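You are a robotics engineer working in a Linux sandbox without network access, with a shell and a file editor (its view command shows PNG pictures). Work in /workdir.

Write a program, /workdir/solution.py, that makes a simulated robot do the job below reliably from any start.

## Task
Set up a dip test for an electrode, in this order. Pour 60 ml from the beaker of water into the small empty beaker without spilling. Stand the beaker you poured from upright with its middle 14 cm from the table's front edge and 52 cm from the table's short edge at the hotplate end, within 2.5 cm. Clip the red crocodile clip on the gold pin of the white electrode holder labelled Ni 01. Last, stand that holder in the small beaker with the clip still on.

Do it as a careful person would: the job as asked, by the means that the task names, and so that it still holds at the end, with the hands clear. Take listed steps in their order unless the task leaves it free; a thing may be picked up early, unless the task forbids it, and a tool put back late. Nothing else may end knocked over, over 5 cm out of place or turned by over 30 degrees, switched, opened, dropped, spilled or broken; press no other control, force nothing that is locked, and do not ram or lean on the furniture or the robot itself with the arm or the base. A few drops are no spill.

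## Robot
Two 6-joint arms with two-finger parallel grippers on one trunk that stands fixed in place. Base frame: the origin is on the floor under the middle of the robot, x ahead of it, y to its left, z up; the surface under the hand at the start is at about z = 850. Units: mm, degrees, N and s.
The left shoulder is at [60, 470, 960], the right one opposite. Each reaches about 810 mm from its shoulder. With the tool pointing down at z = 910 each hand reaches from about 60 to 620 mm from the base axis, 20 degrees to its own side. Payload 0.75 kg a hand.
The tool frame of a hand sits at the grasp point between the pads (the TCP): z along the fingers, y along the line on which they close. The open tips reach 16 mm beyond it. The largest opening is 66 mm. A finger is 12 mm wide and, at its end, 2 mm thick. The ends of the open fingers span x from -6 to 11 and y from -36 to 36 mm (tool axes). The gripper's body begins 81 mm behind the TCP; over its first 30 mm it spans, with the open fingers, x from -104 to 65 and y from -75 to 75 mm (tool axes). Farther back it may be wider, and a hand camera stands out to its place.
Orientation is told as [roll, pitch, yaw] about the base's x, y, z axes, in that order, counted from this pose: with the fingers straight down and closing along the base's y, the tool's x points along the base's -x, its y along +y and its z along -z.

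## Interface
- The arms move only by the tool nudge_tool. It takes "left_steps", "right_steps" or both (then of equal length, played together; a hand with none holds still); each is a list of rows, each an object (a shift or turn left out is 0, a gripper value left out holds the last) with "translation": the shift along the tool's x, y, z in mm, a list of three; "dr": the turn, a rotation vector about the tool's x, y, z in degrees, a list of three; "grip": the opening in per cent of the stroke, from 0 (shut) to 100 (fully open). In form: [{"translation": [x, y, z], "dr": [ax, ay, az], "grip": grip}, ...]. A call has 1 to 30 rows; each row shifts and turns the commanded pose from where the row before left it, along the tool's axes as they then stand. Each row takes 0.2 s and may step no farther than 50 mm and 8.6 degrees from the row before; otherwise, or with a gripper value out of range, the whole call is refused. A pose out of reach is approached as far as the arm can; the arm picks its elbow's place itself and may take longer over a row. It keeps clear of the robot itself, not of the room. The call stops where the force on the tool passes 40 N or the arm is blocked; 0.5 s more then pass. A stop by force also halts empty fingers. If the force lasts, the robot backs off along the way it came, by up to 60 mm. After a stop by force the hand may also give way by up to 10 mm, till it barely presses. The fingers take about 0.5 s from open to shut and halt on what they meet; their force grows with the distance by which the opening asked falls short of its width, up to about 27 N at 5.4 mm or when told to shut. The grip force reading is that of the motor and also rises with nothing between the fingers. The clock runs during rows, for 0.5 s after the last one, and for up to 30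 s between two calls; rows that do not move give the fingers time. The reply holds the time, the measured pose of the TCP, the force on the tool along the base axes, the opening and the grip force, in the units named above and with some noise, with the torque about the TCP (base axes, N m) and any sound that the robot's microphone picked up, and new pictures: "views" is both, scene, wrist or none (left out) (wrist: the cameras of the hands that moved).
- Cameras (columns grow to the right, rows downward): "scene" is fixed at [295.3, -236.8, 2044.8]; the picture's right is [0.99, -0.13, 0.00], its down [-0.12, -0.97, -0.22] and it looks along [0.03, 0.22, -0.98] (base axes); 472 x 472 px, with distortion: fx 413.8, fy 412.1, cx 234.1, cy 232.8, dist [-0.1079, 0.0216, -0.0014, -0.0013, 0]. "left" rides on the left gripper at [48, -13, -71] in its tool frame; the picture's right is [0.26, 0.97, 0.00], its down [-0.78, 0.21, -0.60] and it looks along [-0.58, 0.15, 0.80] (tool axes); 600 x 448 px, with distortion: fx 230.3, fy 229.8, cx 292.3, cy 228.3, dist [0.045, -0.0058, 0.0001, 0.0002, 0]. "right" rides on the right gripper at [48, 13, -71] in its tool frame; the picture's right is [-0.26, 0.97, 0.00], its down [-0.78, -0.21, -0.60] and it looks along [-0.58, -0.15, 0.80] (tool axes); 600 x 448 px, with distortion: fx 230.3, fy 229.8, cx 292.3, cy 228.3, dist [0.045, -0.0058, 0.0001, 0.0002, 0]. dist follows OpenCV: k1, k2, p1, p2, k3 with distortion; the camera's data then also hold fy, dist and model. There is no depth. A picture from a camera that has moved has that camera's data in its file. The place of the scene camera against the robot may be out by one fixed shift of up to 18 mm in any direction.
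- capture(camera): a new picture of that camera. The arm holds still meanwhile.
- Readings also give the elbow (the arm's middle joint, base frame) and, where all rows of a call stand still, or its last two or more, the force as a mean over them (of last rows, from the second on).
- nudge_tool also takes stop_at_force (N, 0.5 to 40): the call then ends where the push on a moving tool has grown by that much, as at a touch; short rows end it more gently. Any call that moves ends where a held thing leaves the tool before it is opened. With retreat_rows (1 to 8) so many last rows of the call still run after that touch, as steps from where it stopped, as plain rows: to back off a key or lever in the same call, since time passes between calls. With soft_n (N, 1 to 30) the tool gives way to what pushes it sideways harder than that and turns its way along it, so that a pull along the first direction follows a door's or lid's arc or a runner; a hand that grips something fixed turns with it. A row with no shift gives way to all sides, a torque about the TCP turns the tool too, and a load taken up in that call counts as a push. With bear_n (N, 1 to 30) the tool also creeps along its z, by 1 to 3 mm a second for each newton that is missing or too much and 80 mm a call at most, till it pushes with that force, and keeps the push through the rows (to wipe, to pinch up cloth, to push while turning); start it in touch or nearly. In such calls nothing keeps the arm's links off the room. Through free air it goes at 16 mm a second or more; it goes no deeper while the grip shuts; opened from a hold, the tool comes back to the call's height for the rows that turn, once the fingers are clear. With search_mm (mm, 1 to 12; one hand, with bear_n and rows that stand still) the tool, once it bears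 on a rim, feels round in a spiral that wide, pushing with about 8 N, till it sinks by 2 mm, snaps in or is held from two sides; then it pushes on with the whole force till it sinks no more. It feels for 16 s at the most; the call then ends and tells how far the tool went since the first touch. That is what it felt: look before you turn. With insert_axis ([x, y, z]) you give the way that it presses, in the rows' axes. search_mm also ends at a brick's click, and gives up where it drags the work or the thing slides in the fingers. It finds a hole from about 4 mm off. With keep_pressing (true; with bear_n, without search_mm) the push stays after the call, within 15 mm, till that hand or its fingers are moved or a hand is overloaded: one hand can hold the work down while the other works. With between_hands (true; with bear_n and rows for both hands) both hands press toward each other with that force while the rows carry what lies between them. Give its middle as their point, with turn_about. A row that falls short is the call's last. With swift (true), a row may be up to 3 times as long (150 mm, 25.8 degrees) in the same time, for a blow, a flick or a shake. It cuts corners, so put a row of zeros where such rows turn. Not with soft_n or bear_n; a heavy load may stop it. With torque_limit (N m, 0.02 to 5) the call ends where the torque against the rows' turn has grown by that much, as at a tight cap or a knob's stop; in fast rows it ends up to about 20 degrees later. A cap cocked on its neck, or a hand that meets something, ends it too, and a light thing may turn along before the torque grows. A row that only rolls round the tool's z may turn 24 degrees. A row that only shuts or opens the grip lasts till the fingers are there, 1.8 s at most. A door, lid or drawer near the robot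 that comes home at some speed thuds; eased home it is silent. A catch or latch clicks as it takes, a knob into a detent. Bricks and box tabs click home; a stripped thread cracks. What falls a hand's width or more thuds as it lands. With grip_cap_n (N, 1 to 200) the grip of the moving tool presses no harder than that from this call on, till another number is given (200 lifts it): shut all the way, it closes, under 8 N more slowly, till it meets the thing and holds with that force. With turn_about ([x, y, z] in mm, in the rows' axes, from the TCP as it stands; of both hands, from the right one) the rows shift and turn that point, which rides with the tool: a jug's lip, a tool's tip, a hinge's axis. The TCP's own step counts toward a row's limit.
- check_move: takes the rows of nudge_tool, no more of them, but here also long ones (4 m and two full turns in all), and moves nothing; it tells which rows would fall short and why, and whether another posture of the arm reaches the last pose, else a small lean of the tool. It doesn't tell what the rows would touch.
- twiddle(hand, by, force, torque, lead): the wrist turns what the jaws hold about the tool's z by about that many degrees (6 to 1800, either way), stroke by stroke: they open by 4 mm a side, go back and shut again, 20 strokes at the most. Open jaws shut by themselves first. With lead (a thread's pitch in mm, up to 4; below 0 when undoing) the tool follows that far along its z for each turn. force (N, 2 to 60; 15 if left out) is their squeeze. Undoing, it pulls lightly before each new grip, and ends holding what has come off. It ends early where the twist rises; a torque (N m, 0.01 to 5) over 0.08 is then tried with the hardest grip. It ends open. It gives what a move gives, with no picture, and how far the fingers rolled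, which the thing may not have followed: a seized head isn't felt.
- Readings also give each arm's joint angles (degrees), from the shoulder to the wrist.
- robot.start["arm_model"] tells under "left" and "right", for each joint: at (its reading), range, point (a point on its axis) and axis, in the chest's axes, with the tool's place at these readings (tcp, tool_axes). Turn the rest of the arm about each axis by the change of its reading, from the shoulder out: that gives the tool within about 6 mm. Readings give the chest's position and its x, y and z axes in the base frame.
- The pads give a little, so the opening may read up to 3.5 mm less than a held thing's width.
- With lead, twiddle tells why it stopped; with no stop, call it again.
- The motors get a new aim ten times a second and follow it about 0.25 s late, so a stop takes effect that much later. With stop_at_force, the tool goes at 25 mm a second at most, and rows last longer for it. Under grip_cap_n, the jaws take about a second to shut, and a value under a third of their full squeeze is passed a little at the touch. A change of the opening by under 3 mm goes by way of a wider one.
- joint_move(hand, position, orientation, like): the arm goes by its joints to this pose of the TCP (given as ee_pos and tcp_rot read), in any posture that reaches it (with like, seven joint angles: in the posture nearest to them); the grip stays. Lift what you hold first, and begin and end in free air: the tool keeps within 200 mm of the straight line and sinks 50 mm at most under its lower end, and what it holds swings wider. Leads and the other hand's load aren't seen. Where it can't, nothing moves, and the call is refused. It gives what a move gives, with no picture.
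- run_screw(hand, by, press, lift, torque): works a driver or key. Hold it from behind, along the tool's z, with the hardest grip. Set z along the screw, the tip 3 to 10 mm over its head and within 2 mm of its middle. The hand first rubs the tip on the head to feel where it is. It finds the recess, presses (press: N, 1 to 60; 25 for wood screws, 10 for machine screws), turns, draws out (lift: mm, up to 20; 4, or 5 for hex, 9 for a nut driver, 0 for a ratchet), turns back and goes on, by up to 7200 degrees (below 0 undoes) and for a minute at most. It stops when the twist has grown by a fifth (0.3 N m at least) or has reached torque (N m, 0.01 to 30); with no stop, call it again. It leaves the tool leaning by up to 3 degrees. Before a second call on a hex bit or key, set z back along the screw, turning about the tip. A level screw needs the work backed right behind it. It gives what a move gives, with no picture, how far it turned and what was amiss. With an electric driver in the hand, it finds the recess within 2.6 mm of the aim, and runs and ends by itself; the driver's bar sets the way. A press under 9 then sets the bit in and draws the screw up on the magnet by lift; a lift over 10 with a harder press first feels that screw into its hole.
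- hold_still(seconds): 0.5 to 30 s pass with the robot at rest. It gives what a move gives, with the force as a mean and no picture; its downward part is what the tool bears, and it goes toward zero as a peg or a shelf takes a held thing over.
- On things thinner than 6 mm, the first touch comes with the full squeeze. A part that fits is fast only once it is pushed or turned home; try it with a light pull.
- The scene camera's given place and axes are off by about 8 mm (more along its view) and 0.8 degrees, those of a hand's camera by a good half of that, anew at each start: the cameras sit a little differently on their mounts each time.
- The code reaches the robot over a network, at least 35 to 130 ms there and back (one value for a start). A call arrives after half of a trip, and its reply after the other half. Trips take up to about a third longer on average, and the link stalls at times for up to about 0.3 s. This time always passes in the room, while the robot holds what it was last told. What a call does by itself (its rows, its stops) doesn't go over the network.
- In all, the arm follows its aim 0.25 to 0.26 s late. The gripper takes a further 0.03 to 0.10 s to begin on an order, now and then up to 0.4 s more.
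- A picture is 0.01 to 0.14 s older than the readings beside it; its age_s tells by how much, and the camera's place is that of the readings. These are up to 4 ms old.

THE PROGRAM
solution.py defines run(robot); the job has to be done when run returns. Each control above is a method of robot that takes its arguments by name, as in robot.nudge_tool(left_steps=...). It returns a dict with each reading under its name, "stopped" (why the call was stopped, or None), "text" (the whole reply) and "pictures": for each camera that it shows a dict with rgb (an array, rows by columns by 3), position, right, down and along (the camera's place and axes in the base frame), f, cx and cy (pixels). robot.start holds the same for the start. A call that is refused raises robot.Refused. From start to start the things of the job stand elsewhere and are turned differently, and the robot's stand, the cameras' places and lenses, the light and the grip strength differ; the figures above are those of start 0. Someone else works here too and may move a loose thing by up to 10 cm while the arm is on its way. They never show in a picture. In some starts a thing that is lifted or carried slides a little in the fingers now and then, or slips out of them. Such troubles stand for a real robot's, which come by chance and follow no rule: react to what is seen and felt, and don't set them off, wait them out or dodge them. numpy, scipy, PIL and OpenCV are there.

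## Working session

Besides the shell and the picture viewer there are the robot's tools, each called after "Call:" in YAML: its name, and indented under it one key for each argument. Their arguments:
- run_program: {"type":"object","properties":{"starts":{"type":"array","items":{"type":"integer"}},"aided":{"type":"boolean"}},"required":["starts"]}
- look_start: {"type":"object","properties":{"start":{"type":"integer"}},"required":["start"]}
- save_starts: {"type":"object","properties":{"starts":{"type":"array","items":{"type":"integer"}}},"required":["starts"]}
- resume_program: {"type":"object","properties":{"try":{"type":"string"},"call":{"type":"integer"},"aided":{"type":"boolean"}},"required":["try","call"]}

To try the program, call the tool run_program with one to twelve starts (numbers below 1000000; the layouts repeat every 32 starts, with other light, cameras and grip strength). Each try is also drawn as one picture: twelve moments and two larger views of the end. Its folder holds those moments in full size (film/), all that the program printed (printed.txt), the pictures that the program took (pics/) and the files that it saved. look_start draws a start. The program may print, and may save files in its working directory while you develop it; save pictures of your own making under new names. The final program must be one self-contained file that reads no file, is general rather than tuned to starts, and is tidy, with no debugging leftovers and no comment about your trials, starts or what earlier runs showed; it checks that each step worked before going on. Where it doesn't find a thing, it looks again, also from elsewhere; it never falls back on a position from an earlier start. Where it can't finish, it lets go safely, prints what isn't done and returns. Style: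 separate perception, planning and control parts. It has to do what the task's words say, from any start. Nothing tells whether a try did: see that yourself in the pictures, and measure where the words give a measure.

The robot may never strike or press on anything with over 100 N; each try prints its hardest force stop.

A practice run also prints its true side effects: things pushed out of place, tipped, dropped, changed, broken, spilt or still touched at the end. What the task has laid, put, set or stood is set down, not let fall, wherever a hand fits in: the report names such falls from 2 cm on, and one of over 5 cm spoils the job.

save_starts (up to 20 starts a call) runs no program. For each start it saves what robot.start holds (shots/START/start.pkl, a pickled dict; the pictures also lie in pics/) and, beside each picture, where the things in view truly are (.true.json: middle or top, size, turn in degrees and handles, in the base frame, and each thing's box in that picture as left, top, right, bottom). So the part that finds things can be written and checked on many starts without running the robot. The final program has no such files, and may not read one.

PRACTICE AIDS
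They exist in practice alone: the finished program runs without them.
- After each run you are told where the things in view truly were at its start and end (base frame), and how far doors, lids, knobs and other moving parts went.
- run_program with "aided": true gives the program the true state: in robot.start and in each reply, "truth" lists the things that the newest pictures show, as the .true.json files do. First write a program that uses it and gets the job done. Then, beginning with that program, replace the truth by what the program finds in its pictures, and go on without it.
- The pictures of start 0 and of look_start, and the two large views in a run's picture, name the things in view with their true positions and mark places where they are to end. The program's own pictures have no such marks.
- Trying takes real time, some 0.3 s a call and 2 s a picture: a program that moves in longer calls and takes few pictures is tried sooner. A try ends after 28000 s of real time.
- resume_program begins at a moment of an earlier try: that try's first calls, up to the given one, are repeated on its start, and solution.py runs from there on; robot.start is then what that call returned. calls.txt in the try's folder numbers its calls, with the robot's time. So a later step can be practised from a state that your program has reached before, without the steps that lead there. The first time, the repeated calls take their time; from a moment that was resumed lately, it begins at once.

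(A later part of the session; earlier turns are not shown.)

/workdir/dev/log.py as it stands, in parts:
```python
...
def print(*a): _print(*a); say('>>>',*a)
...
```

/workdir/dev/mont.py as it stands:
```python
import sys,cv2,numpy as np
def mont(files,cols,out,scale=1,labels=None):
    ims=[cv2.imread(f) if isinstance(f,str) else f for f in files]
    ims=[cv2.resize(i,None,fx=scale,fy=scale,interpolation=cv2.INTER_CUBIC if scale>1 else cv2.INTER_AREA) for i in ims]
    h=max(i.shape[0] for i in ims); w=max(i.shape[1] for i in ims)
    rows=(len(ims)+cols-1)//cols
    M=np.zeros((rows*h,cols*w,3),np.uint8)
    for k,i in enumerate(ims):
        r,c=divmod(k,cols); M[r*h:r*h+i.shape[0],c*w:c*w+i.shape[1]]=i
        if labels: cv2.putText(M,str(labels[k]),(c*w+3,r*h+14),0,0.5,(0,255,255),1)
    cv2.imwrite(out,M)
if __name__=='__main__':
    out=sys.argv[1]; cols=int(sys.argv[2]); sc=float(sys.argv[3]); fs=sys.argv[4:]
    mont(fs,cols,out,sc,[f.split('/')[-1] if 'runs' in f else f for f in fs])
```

Call:
run_program:
  starts: [247,248,249,250,251,252,253,254,255,256,257,258]

```text
start 247: the program ran to its end; ended at 379 s after 235 calls; force stops 0; side effects: none; picture: runs/068_start247/film.png
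truly, at the start (base frame, mm): rinse beaker middle [428.0, 68.0, 892.0], turned 173.0 degrees; small beaker middle [324.0, -25.0, 886.0], turned 141.0 degrees; optical table front edge top [375.0, 30.0, 850.0], turned -90.0 degrees; red crocodile clip middle [521.0, -221.0, 855.0], turned 0.0 degrees; electrode holder middle [441.0, -140.0, 856.0], turned -90.0 degrees
truly, at the end (base frame, mm): rinse beaker middle [384.0, 126.0, 892.0], turned -178.0 degrees; small beaker middle [324.0, -24.0, 886.0], turned 141.0 degrees; optical table front edge top [375.0, 30.0, 850.0], turned -90.0 degrees; red crocodile clip middle [318.0, -55.0, 983.0], turned -170.0 degrees; electrode holder middle [325.0, -36.0, 912.0], turned -163.0 degrees; red lead middle [538.0, -309.0, 868.0]; notebook middle [380.0, -695.0, 856.0], turned -94.0 degrees; medium stir bar middle [584.0, -635.0, 858.0], turned -96.0 degrees
truly, parts that move: heat knob turns from 0 (shut) to 280 (open) degrees: 0 at the start, 0 to 0 on the way, 0 at the end; stirring speed knob turns from 0 (shut) to 280 (open) degrees: 0 at the start, 0 to 0 on the way, 0 at the end; potentiostat power button slides from 0 (shut) to 2 (open) mm: -0 at the start, -0 to -0 on the way, -0 at the end; potentiostat run button slides from 0 (shut) to 2 (open) mm: -0 at the start, -0 to -0 on the way, -0 at the end
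Could not clip the red clip on the holder's pin: the clip has slipped in the fingers.
The dip test is set up.

start 248: the program ran to its end; ended at 457 s after 283 calls; force stops 0; side effects: none; picture: runs/068_start248/film.png
truly, at the start (base frame, mm): rinse beaker middle [490.0, 202.0, 892.0], turned 154.0 degrees; small beaker middle [382.0, 81.0, 886.0], turned -167.0 degrees; optical table front edge top [375.0, 80.0, 850.0], turned -90.0 degrees; red crocodile clip middle [521.0, -171.0, 855.0], turned 0.0 degrees; electrode holder middle [441.0, -90.0, 856.0], turned -90.0 degrees
truly, at the end (base frame, mm): rinse beaker middle [385.0, 174.0, 892.0], turned -132.0 degrees; small beaker middle [382.0, 80.0, 886.0], turned -167.0 degrees; optical table front edge top [375.0, 80.0, 850.0], turned -90.0 degrees; red crocodile clip middle [378.0, 32.0, 971.0], turned -177.0 degrees; electrode holder middle [382.0, 69.0, 907.0], turned 161.0 degrees; notebook middle [380.0, -645.0, 856.0], turned -94.0 degrees; red lead middle [554.0, -225.0, 869.0]; medium stir bar middle [584.0, -585.0, 858.0], turned -96.0 degrees; long stir bar middle [600.0, -585.0, 858.0], turned -88.0 degrees; glass dish middle [600.0, -585.0, 856.0], turned -90.0 degrees; short stir bar middle [616.0, -585.0, 858.0], turned -80.0 degrees; marker pen middle [545.0, -700.0, 859.0], turned -84.0 degrees
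truly, parts that move: heat knob turns from 0 (shut) to 280 (open) degrees: 0 at the start, 0 to 0 on the way, 0 at the end; stirring speed knob turns from 0 (shut) to 280 (open) degrees: 0 at the start, 0 to 0 on the way, 0 at the end; potentiostat power button slides from 0 (shut) to 2 (open) mm: -0 at the start, -0 to -0 on the way, -0 at the end; potentiostat run button slides from 0 (shut) to 2 (open) mm: -0 at the start, -0 to -0 on the way, -0 at the end
Could not clip the red clip on the holder's pin: the right hand missed the red clip.
The dip test is set up.

start 249: the program ran to its end; ended at 398 s after 236 calls; force stops 0; side effects: none; picture: runs/068_start249/film.png
truly, at the start (base frame, mm): rinse beaker middle [492.0, 214.0, 892.0], turned -165.0 degrees; small beaker middle [473.0, 23.0, 886.0], turned -132.0 degrees; optical table front edge top [375.0, 80.0, 850.0], turned -90.0 degrees; red crocodile clip middle [521.0, -171.0, 855.0], turned 0.0 degrees; electrode holder middle [441.0, -90.0, 856.0], turned -90.0 degrees
truly, at the end (base frame, mm): rinse beaker middle [382.0, 175.0, 892.0], turned -135.0 degrees; small beaker middle [473.0, 24.0, 886.0], turned -132.0 degrees; optical table front edge top [375.0, 80.0, 850.0], turned -90.0 degrees; red crocodile clip middle [463.0, -10.0, 983.0], turned 172.0 degrees; electrode holder middle [470.0, 10.0, 912.0], turned -163.0 degrees; notebook middle [380.0, -645.0, 856.0], turned -94.0 degrees; red lead middle [576.0, -223.0, 867.0]; medium stir bar middle [584.0, -585.0, 858.0], turned -96.0 degrees; long stir bar middle [600.0, -585.0, 858.0], turned -88.0 degrees; glass dish middle [600.0, -585.0, 856.0], turned -90.0 degrees; marker pen middle [545.0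, -700.0, 859.0], turned -84.0 degrees
truly, parts that move: heat knob turns from 0 (shut) to 280 (open) degrees: 0 at the start, 0 to 0 on the way, 0 at the end; stirring speed knob turns from 0 (shut) to 280 (open) degrees: 0 at the start, 0 to 0 on the way, 0 at the end; potentiostat power button slides from 0 (shut) to 2 (open) mm: -0 at the start, -0 to -0 on the way, -0 at the end; potentiostat run button slides from 0 (shut) to 2 (open) mm: -0 at the start, -0 to -0 on the way, -0 at the end
Could not clip the red clip on the holder's pin: the right hand missed the red clip.
The dip test is set up.

start 250: the program ran to its end; ended at 327 s after 202 calls; force stops 0; side effects: none; picture: runs/068_start250/film.png
truly, at the start (base frame, mm): rinse beaker middle [434.0, 195.0, 892.0], turned -148.0 degrees; small beaker middle [322.0, 131.0, 886.0], turned -59.0 degrees; optical table front edge top [375.0, 130.0, 850.0], turned -90.0 degrees; red crocodile clip middle [521.0, -121.0, 855.0], turned 0.0 degrees; electrode holder middle [441.0, -40.0, 856.0], turned -90.0 degrees
truly, at the end (base frame, mm): rinse beaker middle [381.0, 227.0, 892.0], turned -165.0 degrees; small beaker middle [322.0, 131.0, 886.0], turned -59.0 degrees; optical table front edge top [375.0, 130.0, 850.0], turned -90.0 degrees; red crocodile clip middle [320.0, 83.0, 971.0], turned -178.0 degrees; electrode holder middle [323.0, 120.0, 907.0], turned -157.0 degrees; notebook middle [380.0, -595.0, 856.0], turned -94.0 degrees; long stir bar middle [600.0, -535.0, 858.0], turned -88.0 degrees; red lead middle [536.0, -176.0, 870.0]; glass dish middle [600.0, -535.0, 856.0], turned -90.0 degrees; marker pen middle [545.0, -650.0, 859.0], turned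 -84.0 degrees
truly, parts that move: heat knob turns from 0 (shut) to 280 (open) degrees: 0 at the start, 0 to 0 on the way, 0 at the end; stirring speed knob turns from 0 (shut) to 280 (open) degrees: 0 at the start, 0 to 0 on the way, 0 at the end; potentiostat power button slides from 0 (shut) to 2 (open) mm: -0 at the start, -0 to -0 on the way, -0 at the end; potentiostat run button slides from 0 (shut) to 2 (open) mm: -0 at the start, -0 to -0 on the way, -0 at the end
The dip test is set up.

start 251: the program ran to its end; ended at 329 s after 192 calls; force stops 0; side effects: none; picture: runs/068_start251/film.png
truly, at the start (base frame, mm): rinse beaker middle [447.0, 200.0, 892.0], turned 62.0 degrees; small beaker middle [409.0, 35.0, 886.0], turned -84.0 degrees; optical table front edge top [375.0, 30.0, 850.0], turned -90.0 degrees; red crocodile clip middle [521.0, -221.0, 855.0], turned 0.0 degrees; electrode holder middle [441.0, -140.0, 856.0], turned -90.0 degrees
truly, at the end (base frame, mm): rinse beaker middle [380.0, 123.0, 892.0], turned 41.0 degrees; small beaker middle [409.0, 35.0, 886.0], turned -84.0 degrees; optical table front edge top [375.0, 30.0, 850.0], turned -90.0 degrees; red crocodile clip middle [412.0, -13.0, 971.0], turned -169.0 degrees; electrode holder middle [409.0, 24.0, 907.0], turned -170.0 degrees; red lead middle [562.0, -295.0, 865.0]; notebook middle [380.0, -695.0, 856.0], turned -94.0 degrees; medium stir bar middle [584.0, -635.0, 858.0], turned -96.0 degrees; long stir bar middle [600.0, -635.0, 858.0], turned -88.0 degrees; glass dish middle [600.0, -635.0, 856.0], turned -90.0 degrees
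truly, parts that move: heat knob turns from 0 (shut) to 280 (open) degrees: 0 at the start, 0 to 0 on the way, 0 at the end; stirring speed knob turns from 0 (shut) to 280 (open) degrees: 0 at the start, 0 to 0 on the way, 0 at the end; potentiostat power button slides from 0 (shut) to 2 (open) mm: -0 at the start, -0 to -0 on the way, -0 at the end; potentiostat run button slides from 0 (shut) to 2 (open) mm: -0 at the start, -0 to -0 on the way, -0 at the end
The dip test is set up.

start 252: the program ran to its end; ended at 350 s after 191 calls; force stops 0; side effects: none; picture: runs/068_start252/film.png
truly, at the start (base frame, mm): rinse beaker middle [506.0, 271.0, 892.0], turned -135.0 degrees; small beaker middle [463.0, 82.0, 886.0], turned -40.0 degrees; optical table front edge top [375.0, 130.0, 850.0], turned -90.0 degrees; red crocodile clip middle [521.0, -121.0, 855.0], turned 0.0 degrees; electrode holder middle [441.0, -40.0, 856.0], turned -90.0 degrees
truly, at the end (base frame, mm): rinse beaker middle [386.0, 227.0, 892.0], turned -136.0 degrees; small beaker middle [463.0, 82.0, 886.0], turned -39.0 degrees; optical table front edge top [375.0, 130.0, 850.0], turned -90.0 degrees; red crocodile clip middle [461.0, 34.0, 971.0], turned -176.0 degrees; electrode holder middle [463.0, 71.0, 907.0], turned 164.0 degrees; notebook middle [380.0, -595.0, 856.0], turned -94.0 degrees; long stir bar middle [600.0, -535.0, 858.0], turned -88.0 degrees; glass dish middle [600.0, -535.0, 856.0], turned -90.0 degrees; red lead middle [575.0, -175.0, 866.0]; marker pen middle [545.0, -650.0, 859.0], turned -84.0 degrees
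truly, parts that move: heat knob turns from 0 (shut) to 280 (open) degrees: 0 at the start, 0 to 0 on the way, 0 at the end; stirring speed knob turns from 0 (shut) to 280 (open) degrees: 0 at the start, 0 to 0 on the way, 0 at the end; potentiostat power button slides from 0 (shut) to 2 (open) mm: -0 at the start, -0 to -0 on the way, -0 at the end; potentiostat run button slides from 0 (shut) to 2 (open) mm: -0 at the start, -0 to -0 on the way, -0 at the end
The dip test is set up.

start 253: the program ran to its end; ended at 326 s after 195 calls; force stops 0; side effects: none; picture: runs/068_start253/film.png
truly, at the start (base frame, mm): rinse beaker middle [494.0, 177.0, 892.0], turned -49.0 degrees; small beaker middle [449.0, 68.0, 886.0], turned 153.0 degrees; optical table front edge top [375.0, 80.0, 850.0], turned -90.0 degrees; red crocodile clip middle [521.0, -171.0, 855.0], turned 0.0 degrees; electrode holder middle [441.0, -90.0, 856.0], turned -90.0 degrees
truly, at the end (base frame, mm): rinse beaker middle [383.0, 174.0, 892.0], turned -59.0 degrees; small beaker middle [449.0, 67.0, 886.0], turned 154.0 degrees; optical table front edge top [375.0, 80.0, 850.0], turned -90.0 degrees; red crocodile clip middle [441.0, 37.0, 983.0], turned -176.0 degrees; electrode holder middle [449.0, 56.0, 912.0], turned -152.0 degrees; notebook middle [380.0, -645.0, 856.0], turned -94.0 degrees; red lead middle [576.0, -228.0, 869.0]; medium stir bar middle [584.0, -585.0, 858.0], turned -96.0 degrees; long stir bar middle [600.0, -585.0, 858.0], turned -88.0 degrees; glass dish middle [600.0, -585.0, 856.0], turned -90.0 degrees; short stir bar middle [616.0, -585.0, 858.0], turned -80.0 degrees
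truly, parts that move: heat knob turns from 0 (shut) to 280 (open) degrees: 0 at the start, 0 to 0 on the way, 0 at the end; stirring speed knob turns from 0 (shut) to 280 (open) degrees: 0 at the start, 0 to 0 on the way, 0 at the end; potentiostat power button slides from 0 (shut) to 2 (open) mm: -0 at the start, -0 to -0 on the way, -0 at the end; potentiostat run button slides from 0 (shut) to 2 (open) mm: -0 at the start, -0 to -0 on the way, -0 at the end
The dip test is set up.

start 254: the program ran to its end; ended at 385 s after 234 calls; force stops 0; side effects: none; picture: runs/068_start254/film.png
truly, at the start (base frame, mm): rinse beaker middle [420.0, 230.0, 892.0], turned -105.0 degrees; small beaker middle [358.0, 25.0, 886.0], turned -140.0 degrees; optical table front edge top [375.0, 80.0, 850.0], turned -90.0 degrees; red crocodile clip middle [521.0, -171.0, 855.0], turned 0.0 degrees; electrode holder middle [441.0, -90.0, 856.0], turned -90.0 degrees
truly, at the end (base frame, mm): rinse beaker middle [383.0, 165.0, 892.0], turned -106.0 degrees; small beaker middle [358.0, 25.0, 886.0], turned -140.0 degrees; optical table front edge top [375.0, 80.0, 850.0], turned -90.0 degrees; red crocodile clip middle [353.0, -23.0, 971.0], turned 177.0 degrees; electrode holder middle [358.0, 14.0, 907.0], turned -161.0 degrees; notebook middle [380.0, -645.0, 856.0], turned -94.0 degrees; red lead middle [565.0, -264.0, 871.0]; long stir bar middle [600.0, -585.0, 858.0], turned -88.0 degrees; glass dish middle [600.0, -585.0, 856.0], turned -90.0 degrees; marker pen middle [545.0, -700.0, 859.0], turned -84.0 degrees
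truly, parts that move: heat knob turns from 0 (shut) to 280 (open) degrees: 0 at the start, 0 to 0 on the way, 0 at the end; stirring speed knob turns from 0 (shut) to 280 (open) degrees: 0 at the start, 0 to 0 on the way, 0 at the end; potentiostat power button slides from 0 (shut) to 2 (open) mm: -0 at the start, -0 to -0 on the way, -0 at the end; potentiostat run button slides from 0 (shut) to 2 (open) mm: -0 at the start, -0 to -0 on the way, -0 at the end
The dip test is set up.

start 255: the program ran to its end; ended at 344 s after 198 calls; force stops 0; side effects: none; picture: runs/068_start255/film.png
truly, at the start (base frame, mm): rinse beaker middle [402.0, 236.0, 892.0], turned 33.0 degrees; small beaker middle [386.0, 24.0, 886.0], turned -68.0 degrees; optical table front edge top [325.0, 130.0, 850.0], turned -90.0 degrees; red crocodile clip middle [471.0, -121.0, 855.0], turned 0.0 degrees; electrode holder middle [391.0, -40.0, 856.0], turned -90.0 degrees
truly, at the end (base frame, mm): rinse beaker middle [332.0, 224.0, 892.0], turned 30.0 degrees; small beaker middle [386.0, 24.0, 886.0], turned -68.0 degrees; optical table front edge top [325.0, 130.0, 850.0], turned -90.0 degrees; red crocodile clip middle [381.0, -25.0, 971.0], turned -173.0 degrees; electrode holder middle [386.0, 13.0, 907.0], turned 175.0 degrees; notebook middle [330.0, -595.0, 856.0], turned -94.0 degrees; medium stir bar middle [534.0, -535.0, 858.0], turned -96.0 degrees; red lead middle [515.0, -235.0, 866.0]; long stir bar middle [550.0, -535.0, 858.0], turned -88.0 degrees; glass dish middle [550.0, -535.0, 856.0], turned -90.0 degrees; short stir bar middle [566.0, -535.0, 858.0], turned -80.0 degrees; marker pen middle [495.0, -650.0, 859.0],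 turned -84.0 degrees
truly, parts that move: heat knob turns from 0 (shut) to 280 (open) degrees: 0 at the start, 0 to 0 on the way, 0 at the end; stirring speed knob turns from 0 (shut) to 280 (open) degrees: 0 at the start, 0 to 0 on the way, 0 at the end; potentiostat power button slides from 0 (shut) to 2 (open) mm: -0 at the start, -0 to -0 on the way, -0 at the end; potentiostat run button slides from 0 (shut) to 2 (open) mm: -0 at the start, -0 to -0 on the way, -0 at the end
The dip test is set up.

start 256: the program ran to its end; ended at 366 s after 214 calls; force stops 0; side effects: none; picture: runs/068_start256/film.png
truly, at the start (base frame, mm): rinse beaker middle [454.0, 157.0, 892.0], turned -161.0 degrees; small beaker middle [422.0, 42.0, 886.0], turned 31.0 degrees; optical table front edge top [325.0, 80.0, 850.0], turned -90.0 degrees; red crocodile clip middle [471.0, -171.0, 855.0], turned 0.0 degrees; electrode holder middle [391.0, -90.0, 856.0], turned -90.0 degrees
truly, at the end (base frame, mm): rinse beaker middle [336.0, 175.0, 892.0], turned -121.0 degrees; small beaker middle [422.0, 42.0, 886.0], turned 31.0 degrees; optical table front edge top [325.0, 80.0, 850.0], turned -90.0 degrees; red crocodile clip middle [419.0, -5.0, 970.0], turned 179.0 degrees; electrode holder middle [421.0, 32.0, 906.0], turned 115.0 degrees; notebook middle [330.0, -645.0, 856.0], turned -94.0 degrees; red lead middle [532.0, -240.0, 866.0]; medium stir bar middle [534.0, -585.0, 858.0], turned -96.0 degrees; long stir bar middle [550.0, -585.0, 858.0], turned -88.0 degrees; glass dish middle [550.0, -585.0, 856.0], turned -90.0 degrees; webcam middle [689.0, -348.0, 909.0], turned -90.0 degrees; marker pen middle [495.0, -700.0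, 859.0], turned -84.0 degrees; stirring speed knob middle [711.0, 407.0, 922.0], turned to 0.0 degrees (shut 0.0, open 280.0); heat knob middle [711.0, 453.0, 922.0], turned to 0.0 degrees (shut 0.0, open 280.0)
truly, parts that move: heat knob turns from 0 (shut) to 280 (open) degrees: 0 at the start, 0 to 0 on the way, 0 at the end; stirring speed knob turns from 0 (shut) to 280 (open) degrees: 0 at the start, 0 to 0 on the way, 0 at the end; potentiostat power button slides from 0 (shut) to 2 (open) mm: -0 at the start, -0 to -0 on the way, -0 at the end; potentiostat run button slides from 0 (shut) to 2 (open) mm: -0 at the start, -0 to -0 on the way, -0 at the end
The dip test is set up.

start 257: the program ran to its end; ended at 328 s after 203 calls; force stops 0; side effects: none; picture: runs/068_start257/film.png
truly, at the start (base frame, mm): rinse beaker middle [550.0, 130.0, 892.0], turned -90.0 degrees; small beaker middle [461.0, 96.0, 886.0], turned 125.0 degrees; optical table front edge top [425.0, 80.0, 850.0], turned -90.0 degrees; red crocodile clip middle [571.0, -171.0, 855.0], turned 0.0 degrees; electrode holder middle [491.0, -90.0, 856.0], turned -90.0 degrees
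truly, at the end (base frame, mm): rinse beaker middle [432.0, 179.0, 892.0], turned -89.0 degrees; small beaker middle [461.0, 96.0, 886.0], turned 125.0 degrees; optical table front edge top [425.0, 80.0, 850.0], turned -90.0 degrees; red crocodile clip middle [468.0, 50.0, 972.0], turned -180.0 degrees; electrode holder middle [465.0, 86.0, 907.0], turned -158.0 degrees; notebook middle [430.0, -645.0, 856.0], turned -94.0 degrees; red lead middle [615.0, -239.0, 865.0]; medium stir bar middle [634.0, -585.0, 858.0], turned -96.0 degrees; long stir bar middle [650.0, -585.0, 858.0], turned -88.0 degrees; glass dish middle [650.0, -585.0, 856.0], turned -90.0 degrees
truly, parts that move: stirring speed knob turns from 0 (shut) to 280 (open) degrees: 0 at the start, 0 to 0 on the way, 0 at the end; heat knob turns from 0 (shut) to 280 (open) degrees: 0 at the start, 0 to 0 on the way, 0 at the end; potentiostat power button slides from 0 (shut) to 2 (open) mm: -0 at the start, -0 to -0 on the way, -0 at the end; potentiostat run button slides from 0 (shut) to 2 (open) mm: -0 at the start, -0 to -0 on the way, -0 at the end
The dip test is set up.

start 258: the program ran to its end; ended at 423 s after 251 calls; force stops 0; side effects: none; picture: runs/068_start258/film.png
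truly, at the start (base frame, mm): rinse beaker middle [494.0, 243.0, 892.0], turned -51.0 degrees; small beaker middle [391.0, 64.0, 886.0], turned -81.0 degrees; optical table front edge top [375.0, 80.0, 850.0], turned -90.0 degrees; red crocodile clip middle [521.0, -171.0, 855.0], turned 0.0 degrees; electrode holder middle [441.0, -90.0, 856.0], turned -90.0 degrees
truly, at the end (base frame, mm): rinse beaker middle [384.0, 173.0, 892.0], turned -46.0 degrees; small beaker middle [392.0, 64.0, 886.0], turned -81.0 degrees; optical table front edge top [375.0, 80.0, 850.0], turned -90.0 degrees; red crocodile clip middle [391.0, 15.0, 971.0], turned -172.0 degrees; electrode holder middle [392.0, 53.0, 907.0], turned -175.0 degrees; notebook middle [380.0, -645.0, 856.0], turned -94.0 degrees; red lead middle [556.0, -251.0, 866.0]; medium stir bar middle [584.0, -585.0, 858.0], turned -96.0 degrees; long stir bar middle [600.0, -585.0, 858.0], turned -88.0 degrees; glass dish middle [600.0, -585.0, 856.0], turned -90.0 degrees; marker pen middle [545.0, -700.0, 859.0], turned -84.0 degrees
truly, parts that move: heat knob turns from 0 (shut) to 280 (open) degrees: 0 at the start, 0 to 0 on the way, 0 at the end; stirring speed knob turns from 0 (shut) to 280 (open) degrees: 0 at the start, 0 to 0 on the way, 0 at the end; potentiostat power button slides from 0 (shut) to 2 (open) mm: -0 at the start, -0 to -0 on the way, -0 at the end; potentiostat run button slides from 0 (shut) to 2 (open) mm: -0 at the start, -0 to -0 on the way, -0 at the end
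Could not pour 60 ml into the small beaker: the beaker has slipped in the fingers.
The dip test is set up.
```

```bash
cd /workdir && python dev/ver.py 068 247:324,-24 248:382,80 249:473,24 250:322,131 251:409,35 252:463,82 253:449,67 254:358,25 255:386,24 256:422,42 257:461,96 258:392,64; python dev/ver2.py 068 247:428,68,384,126 248:490,202,385,174 249:492,214,382,175 250:434,195,381,227 251:447,200,380,123 252:506,271,386,227 253:494,177,383,174 254:420,230,383,165 255:402,236,332,224 256:454,157,336,175 257:550,130,432,179 258:494,243,384,173
python - <<'E'
import math
for s,(x,y,fx,fy) in {247:(384,126,375,30),248:(385,174,375,80),249:(382,175,375,80),250:(381,227,375,130),251:(380,123,375,30),252:(386,227,375,130),253:(383,174,375,80),254:(383,165,375,80),255:(332,224,325,130),256:(336,175,325,80),257:(432,179,425,80),258:(384,173,375,80)}.items(): print(s,round(math.hypot(x-fx,y-fy-100),1),end=' | ')
E
```

```text
247 072r:0 073r:0 076r:0 078r:0 082r:0 085r:0 088r:59 089r:59 092r:58 113l:58 115l:63 121l:60 130l:59 134l:59 159l:59 171r:63 175l:58 178l:59 216l:59 222l:61 224l:61 245l:61 260r:66 261l:65 267l:66
248 099l:0 107r:0 123r:0 124r:0 127r:0 129r:0 133r:0 138r:0 141r:61 142r:60 144r:60 164l:61 166l:61 168l:58 172l:58 180l:57 184l:57 205l:58 214l:58 217l:57 261l:58 266l:58 268l:57 293l:57 310r:65 311l:64 314l:70 316l:0 319l:66
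249 072r:0 073r:0 076r:0 078r:0 083r:0 087r:0 091r:60 092r:59 094r:59 118l:60 121l:0 124l:58 128r:58 133l:57 136l:57 161l:58 164r:58 169l:58 173l:58 212l:58 218l:59 220l:61 221r:59 245l:61 261r:66 262l:65 269l:0
250 069r:0 070r:0 073r:0 075r:0 079r:0 082r:0 085r:60 087r:60 089r:59 109l:60 112l:60 120l:59 129l:60 132l:58 177l:59 183l:60 185l:60 205l:60 223r:68 224l:65 228l:69
251 072r:0 073r:0 076r:0 078r:0 083r:0 086r:0 090r:57 091r:57 093r:57 119l:56 122l:53 131l:54 134l:54 173l:54 178l:55 181l:55 199l:55 213r:63 214l:62 218l:0 220l:0 222l:65
252 068r:0 069r:0 072r:0 074r:0 078r:0 081r:0 084r:62 086r:61 088r:62 119l:0 123l:58 131l:58 135l:58 171l:59 176l:59 178l:59 179r:59 199l:58 213r:63 214l:63 218l:65 220l:0 222l:0
253 114l:58 118l:58 126l:58 130l:58 175l:59 181l:60 183l:60 203l:59 217r:64 218l:65 221l:0 224l:89 226l:65
254 069r:0 070r:0 073r:0 075r:0 080r:0 082r:0 086r:59 087r:60 089r:60 109l:57 111l:55 117l:57 126l:58 129l:58 207l:57 213l:58 215l:58 216r:0 240l:59 258r:66 259l:64
255 069r:0 070r:0 074r:0 076r:0 081r:0 085r:0 089r:57 090r:57 092r:56 119l:55 122r:58 124r:58 128l:54 131l:55 168r:57 169l:55 175l:54 177l:55 178r:58 180r:54 205l:55 219r:61 220l:60 224l:0
256 072r:0 073r:0 076r:0 078r:0 083r:0 085r:0 089r:62 090r:62 092r:62 117l:0 120l:58 123l:58 129r:0 132l:58 135l:57 192l:58 198l:59 200l:59 223l:58 237r:100 238l:64 244l:0
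257 071r:0 072r:0 075r:0 077r:0 082r:0 085r:0 089r:57 090r:58 092r:59 112l:57 115l:59 117l:57 121l:56 124r:59 130l:56 133l:56 175l:57 180l:58 183l:57 210l:57 225r:62 226l:64 229l:68 231l:62 234l:63
258 096l:0 101l:0 105l:0 108l:0 169l:60 173l:59 176r:63 181l:59 185l:60 229l:59 234l:60 236l:61 263l:60 277r:65 278l:66 282l:70 284l:0 286l:70
247 before 148.9 after 88.3 poured 60.6
248 before 149.6 after 90.4 poured 59.2
249 before 149.2 after 89.1 poured 60.1
250 before 149.0 after 88.7 poured 60.3
251 before 148.8 after 92.4 poured 56.4
252 before 149.0 after 88.0 poured 60.9
253 before 149.1 after 89.4 poured 59.7
254 before 148.6 after 90.4 poured 58.2
255 before 148.8 after 92.4 poured 56.4
256 before 148.5 after 90.4 poured 58.1
257 before 149.0 after 91.2 poured 57.8
258 before 149.8 after 89.0 poured 60.8
247 9.8 | 248 11.7 | 249 8.6 | 250 6.7 | 251 8.6 | 252 11.4 | 253 10.0 | 254 17.0 | 255 9.2 | 256 12.1 | 257 7.1 | 258 11.4 | 
```

View /workdir/view/ends.png

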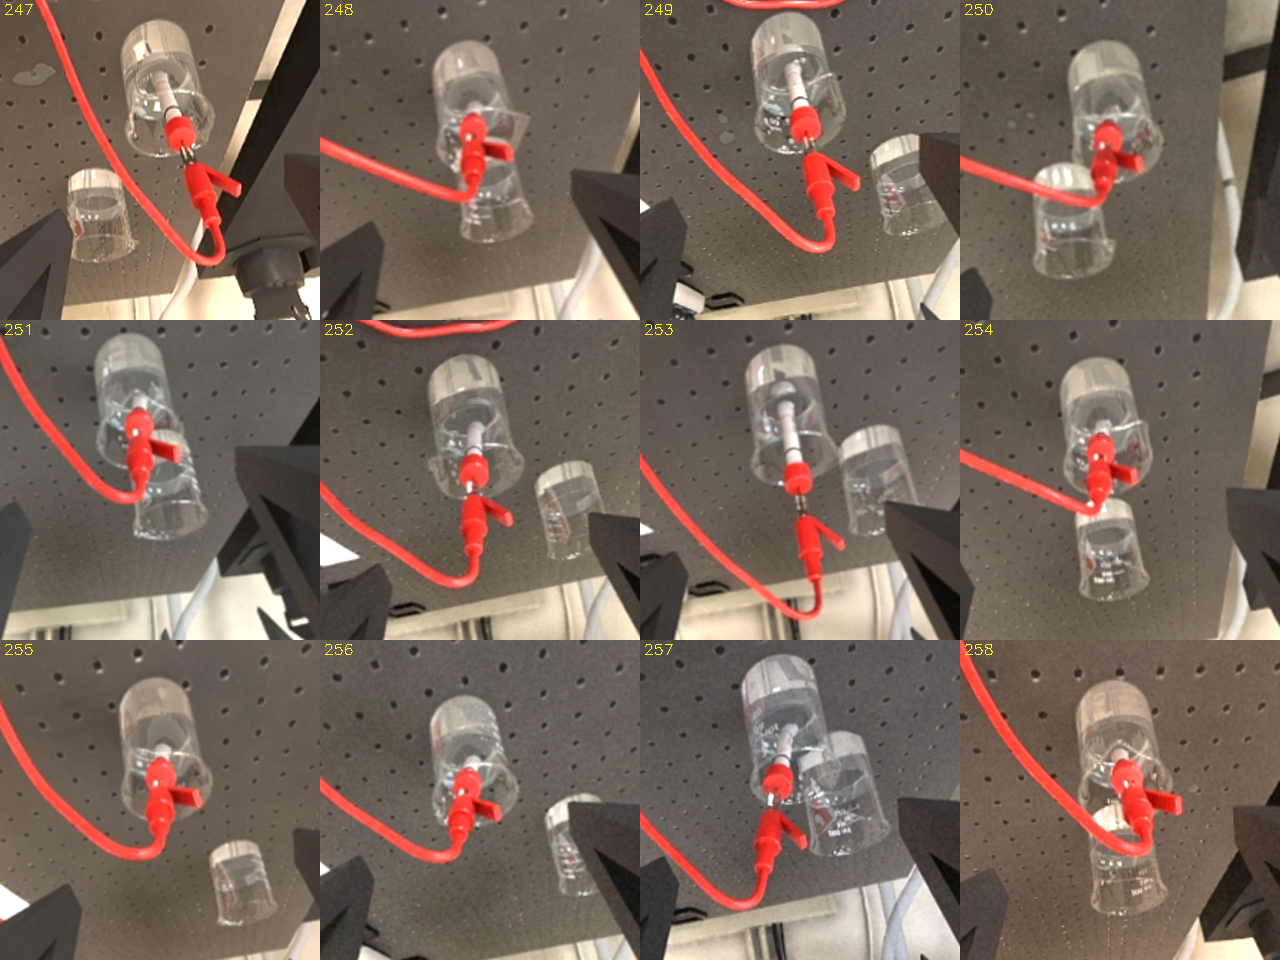

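View /workdir/view/levels.png

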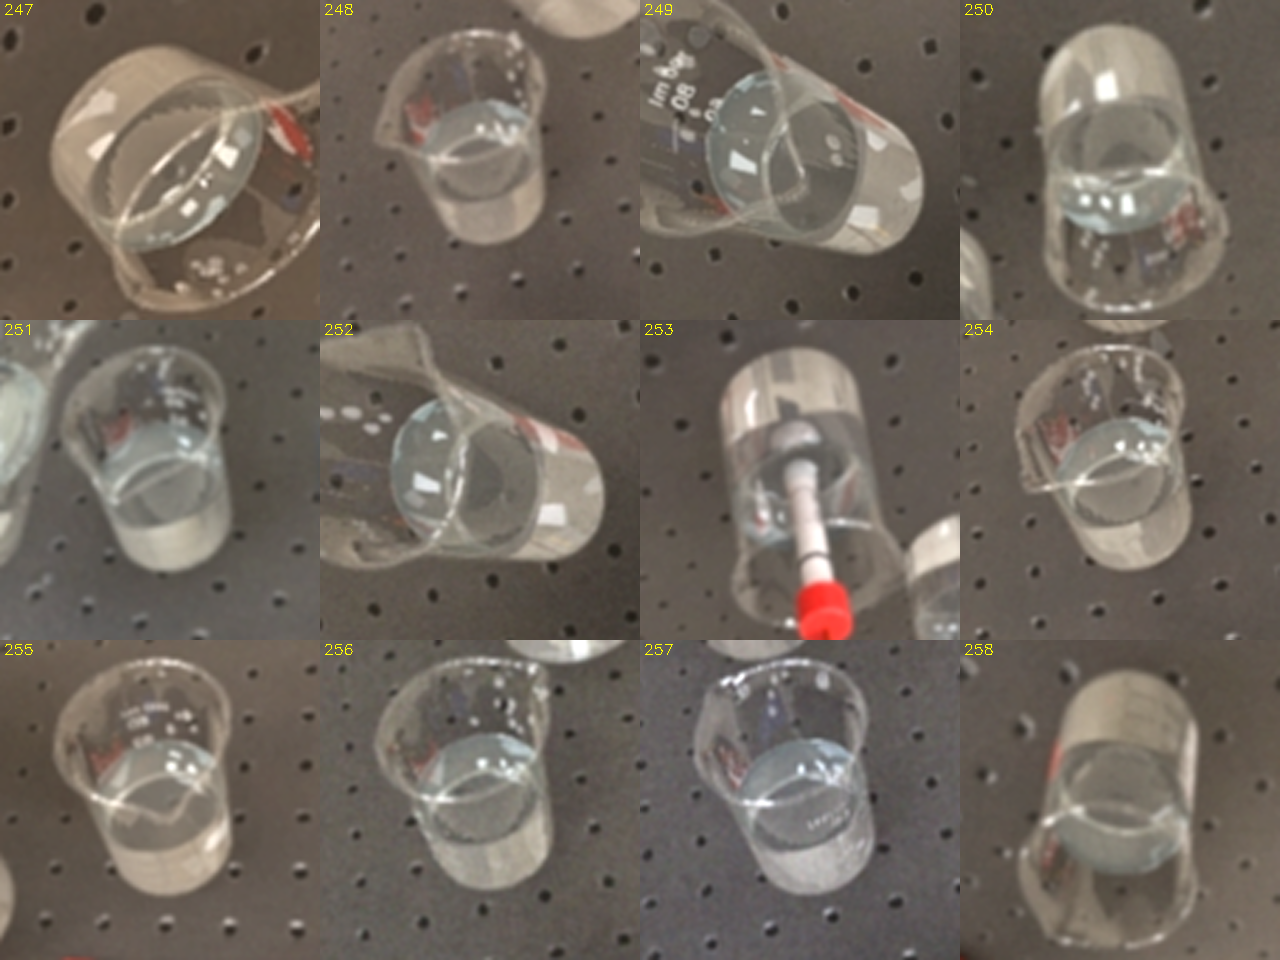

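```bash
cd /workdir && python - <<'E'
import sys,glob; sys.path.insert(0,'/workdir/dev')
from mont import mont; import cv2
F=[];N=[]
for s,a,b in ((247,136,200),(248,186,240),(249,138,196),(254,130,200)):
    L=[f for f in sorted(glob.glob(f'runs/068_start{s}/pics/*right.png')) if a<=int(f.split('/')[-1][:3])<=b]
    print(s,[f.split('/')[-1][:3] for f in L])
    L=L[:12]
    for f in L:
        im=cv2.imread(f); F.append(cv2.resize(cv2.convertScaleAbs(im[60:380,140:460],alpha=min(3,100/im.mean())),(300,300),interpolation=cv2.INTER_AREA)); N.append(f'{s} '+f.split('/')[-1][:3])
    while len(F)%6: F.append(F[-1]*0); N.append('')
mont(F[:24],6,'/workdir/view/a.png',1,N[:24]); mont(F[24:],6,'/workdir/view/b.png',1,N[24:])
E
```

```text
247 ['137', '139', '150', '163', '165', '167', '169', '171', '174', '179', '181', '183', '193', '195', '197']
248 ['187', '189', '208', '210', '213', '218', '220', '222', '237', '239']
249 ['140', '142', '164', '166', '168', '174', '176', '178', '188', '190', '193']
254 ['130', '133', '135', '150', '153', '155', '167', '169', '171', '184', '186', '188']
```

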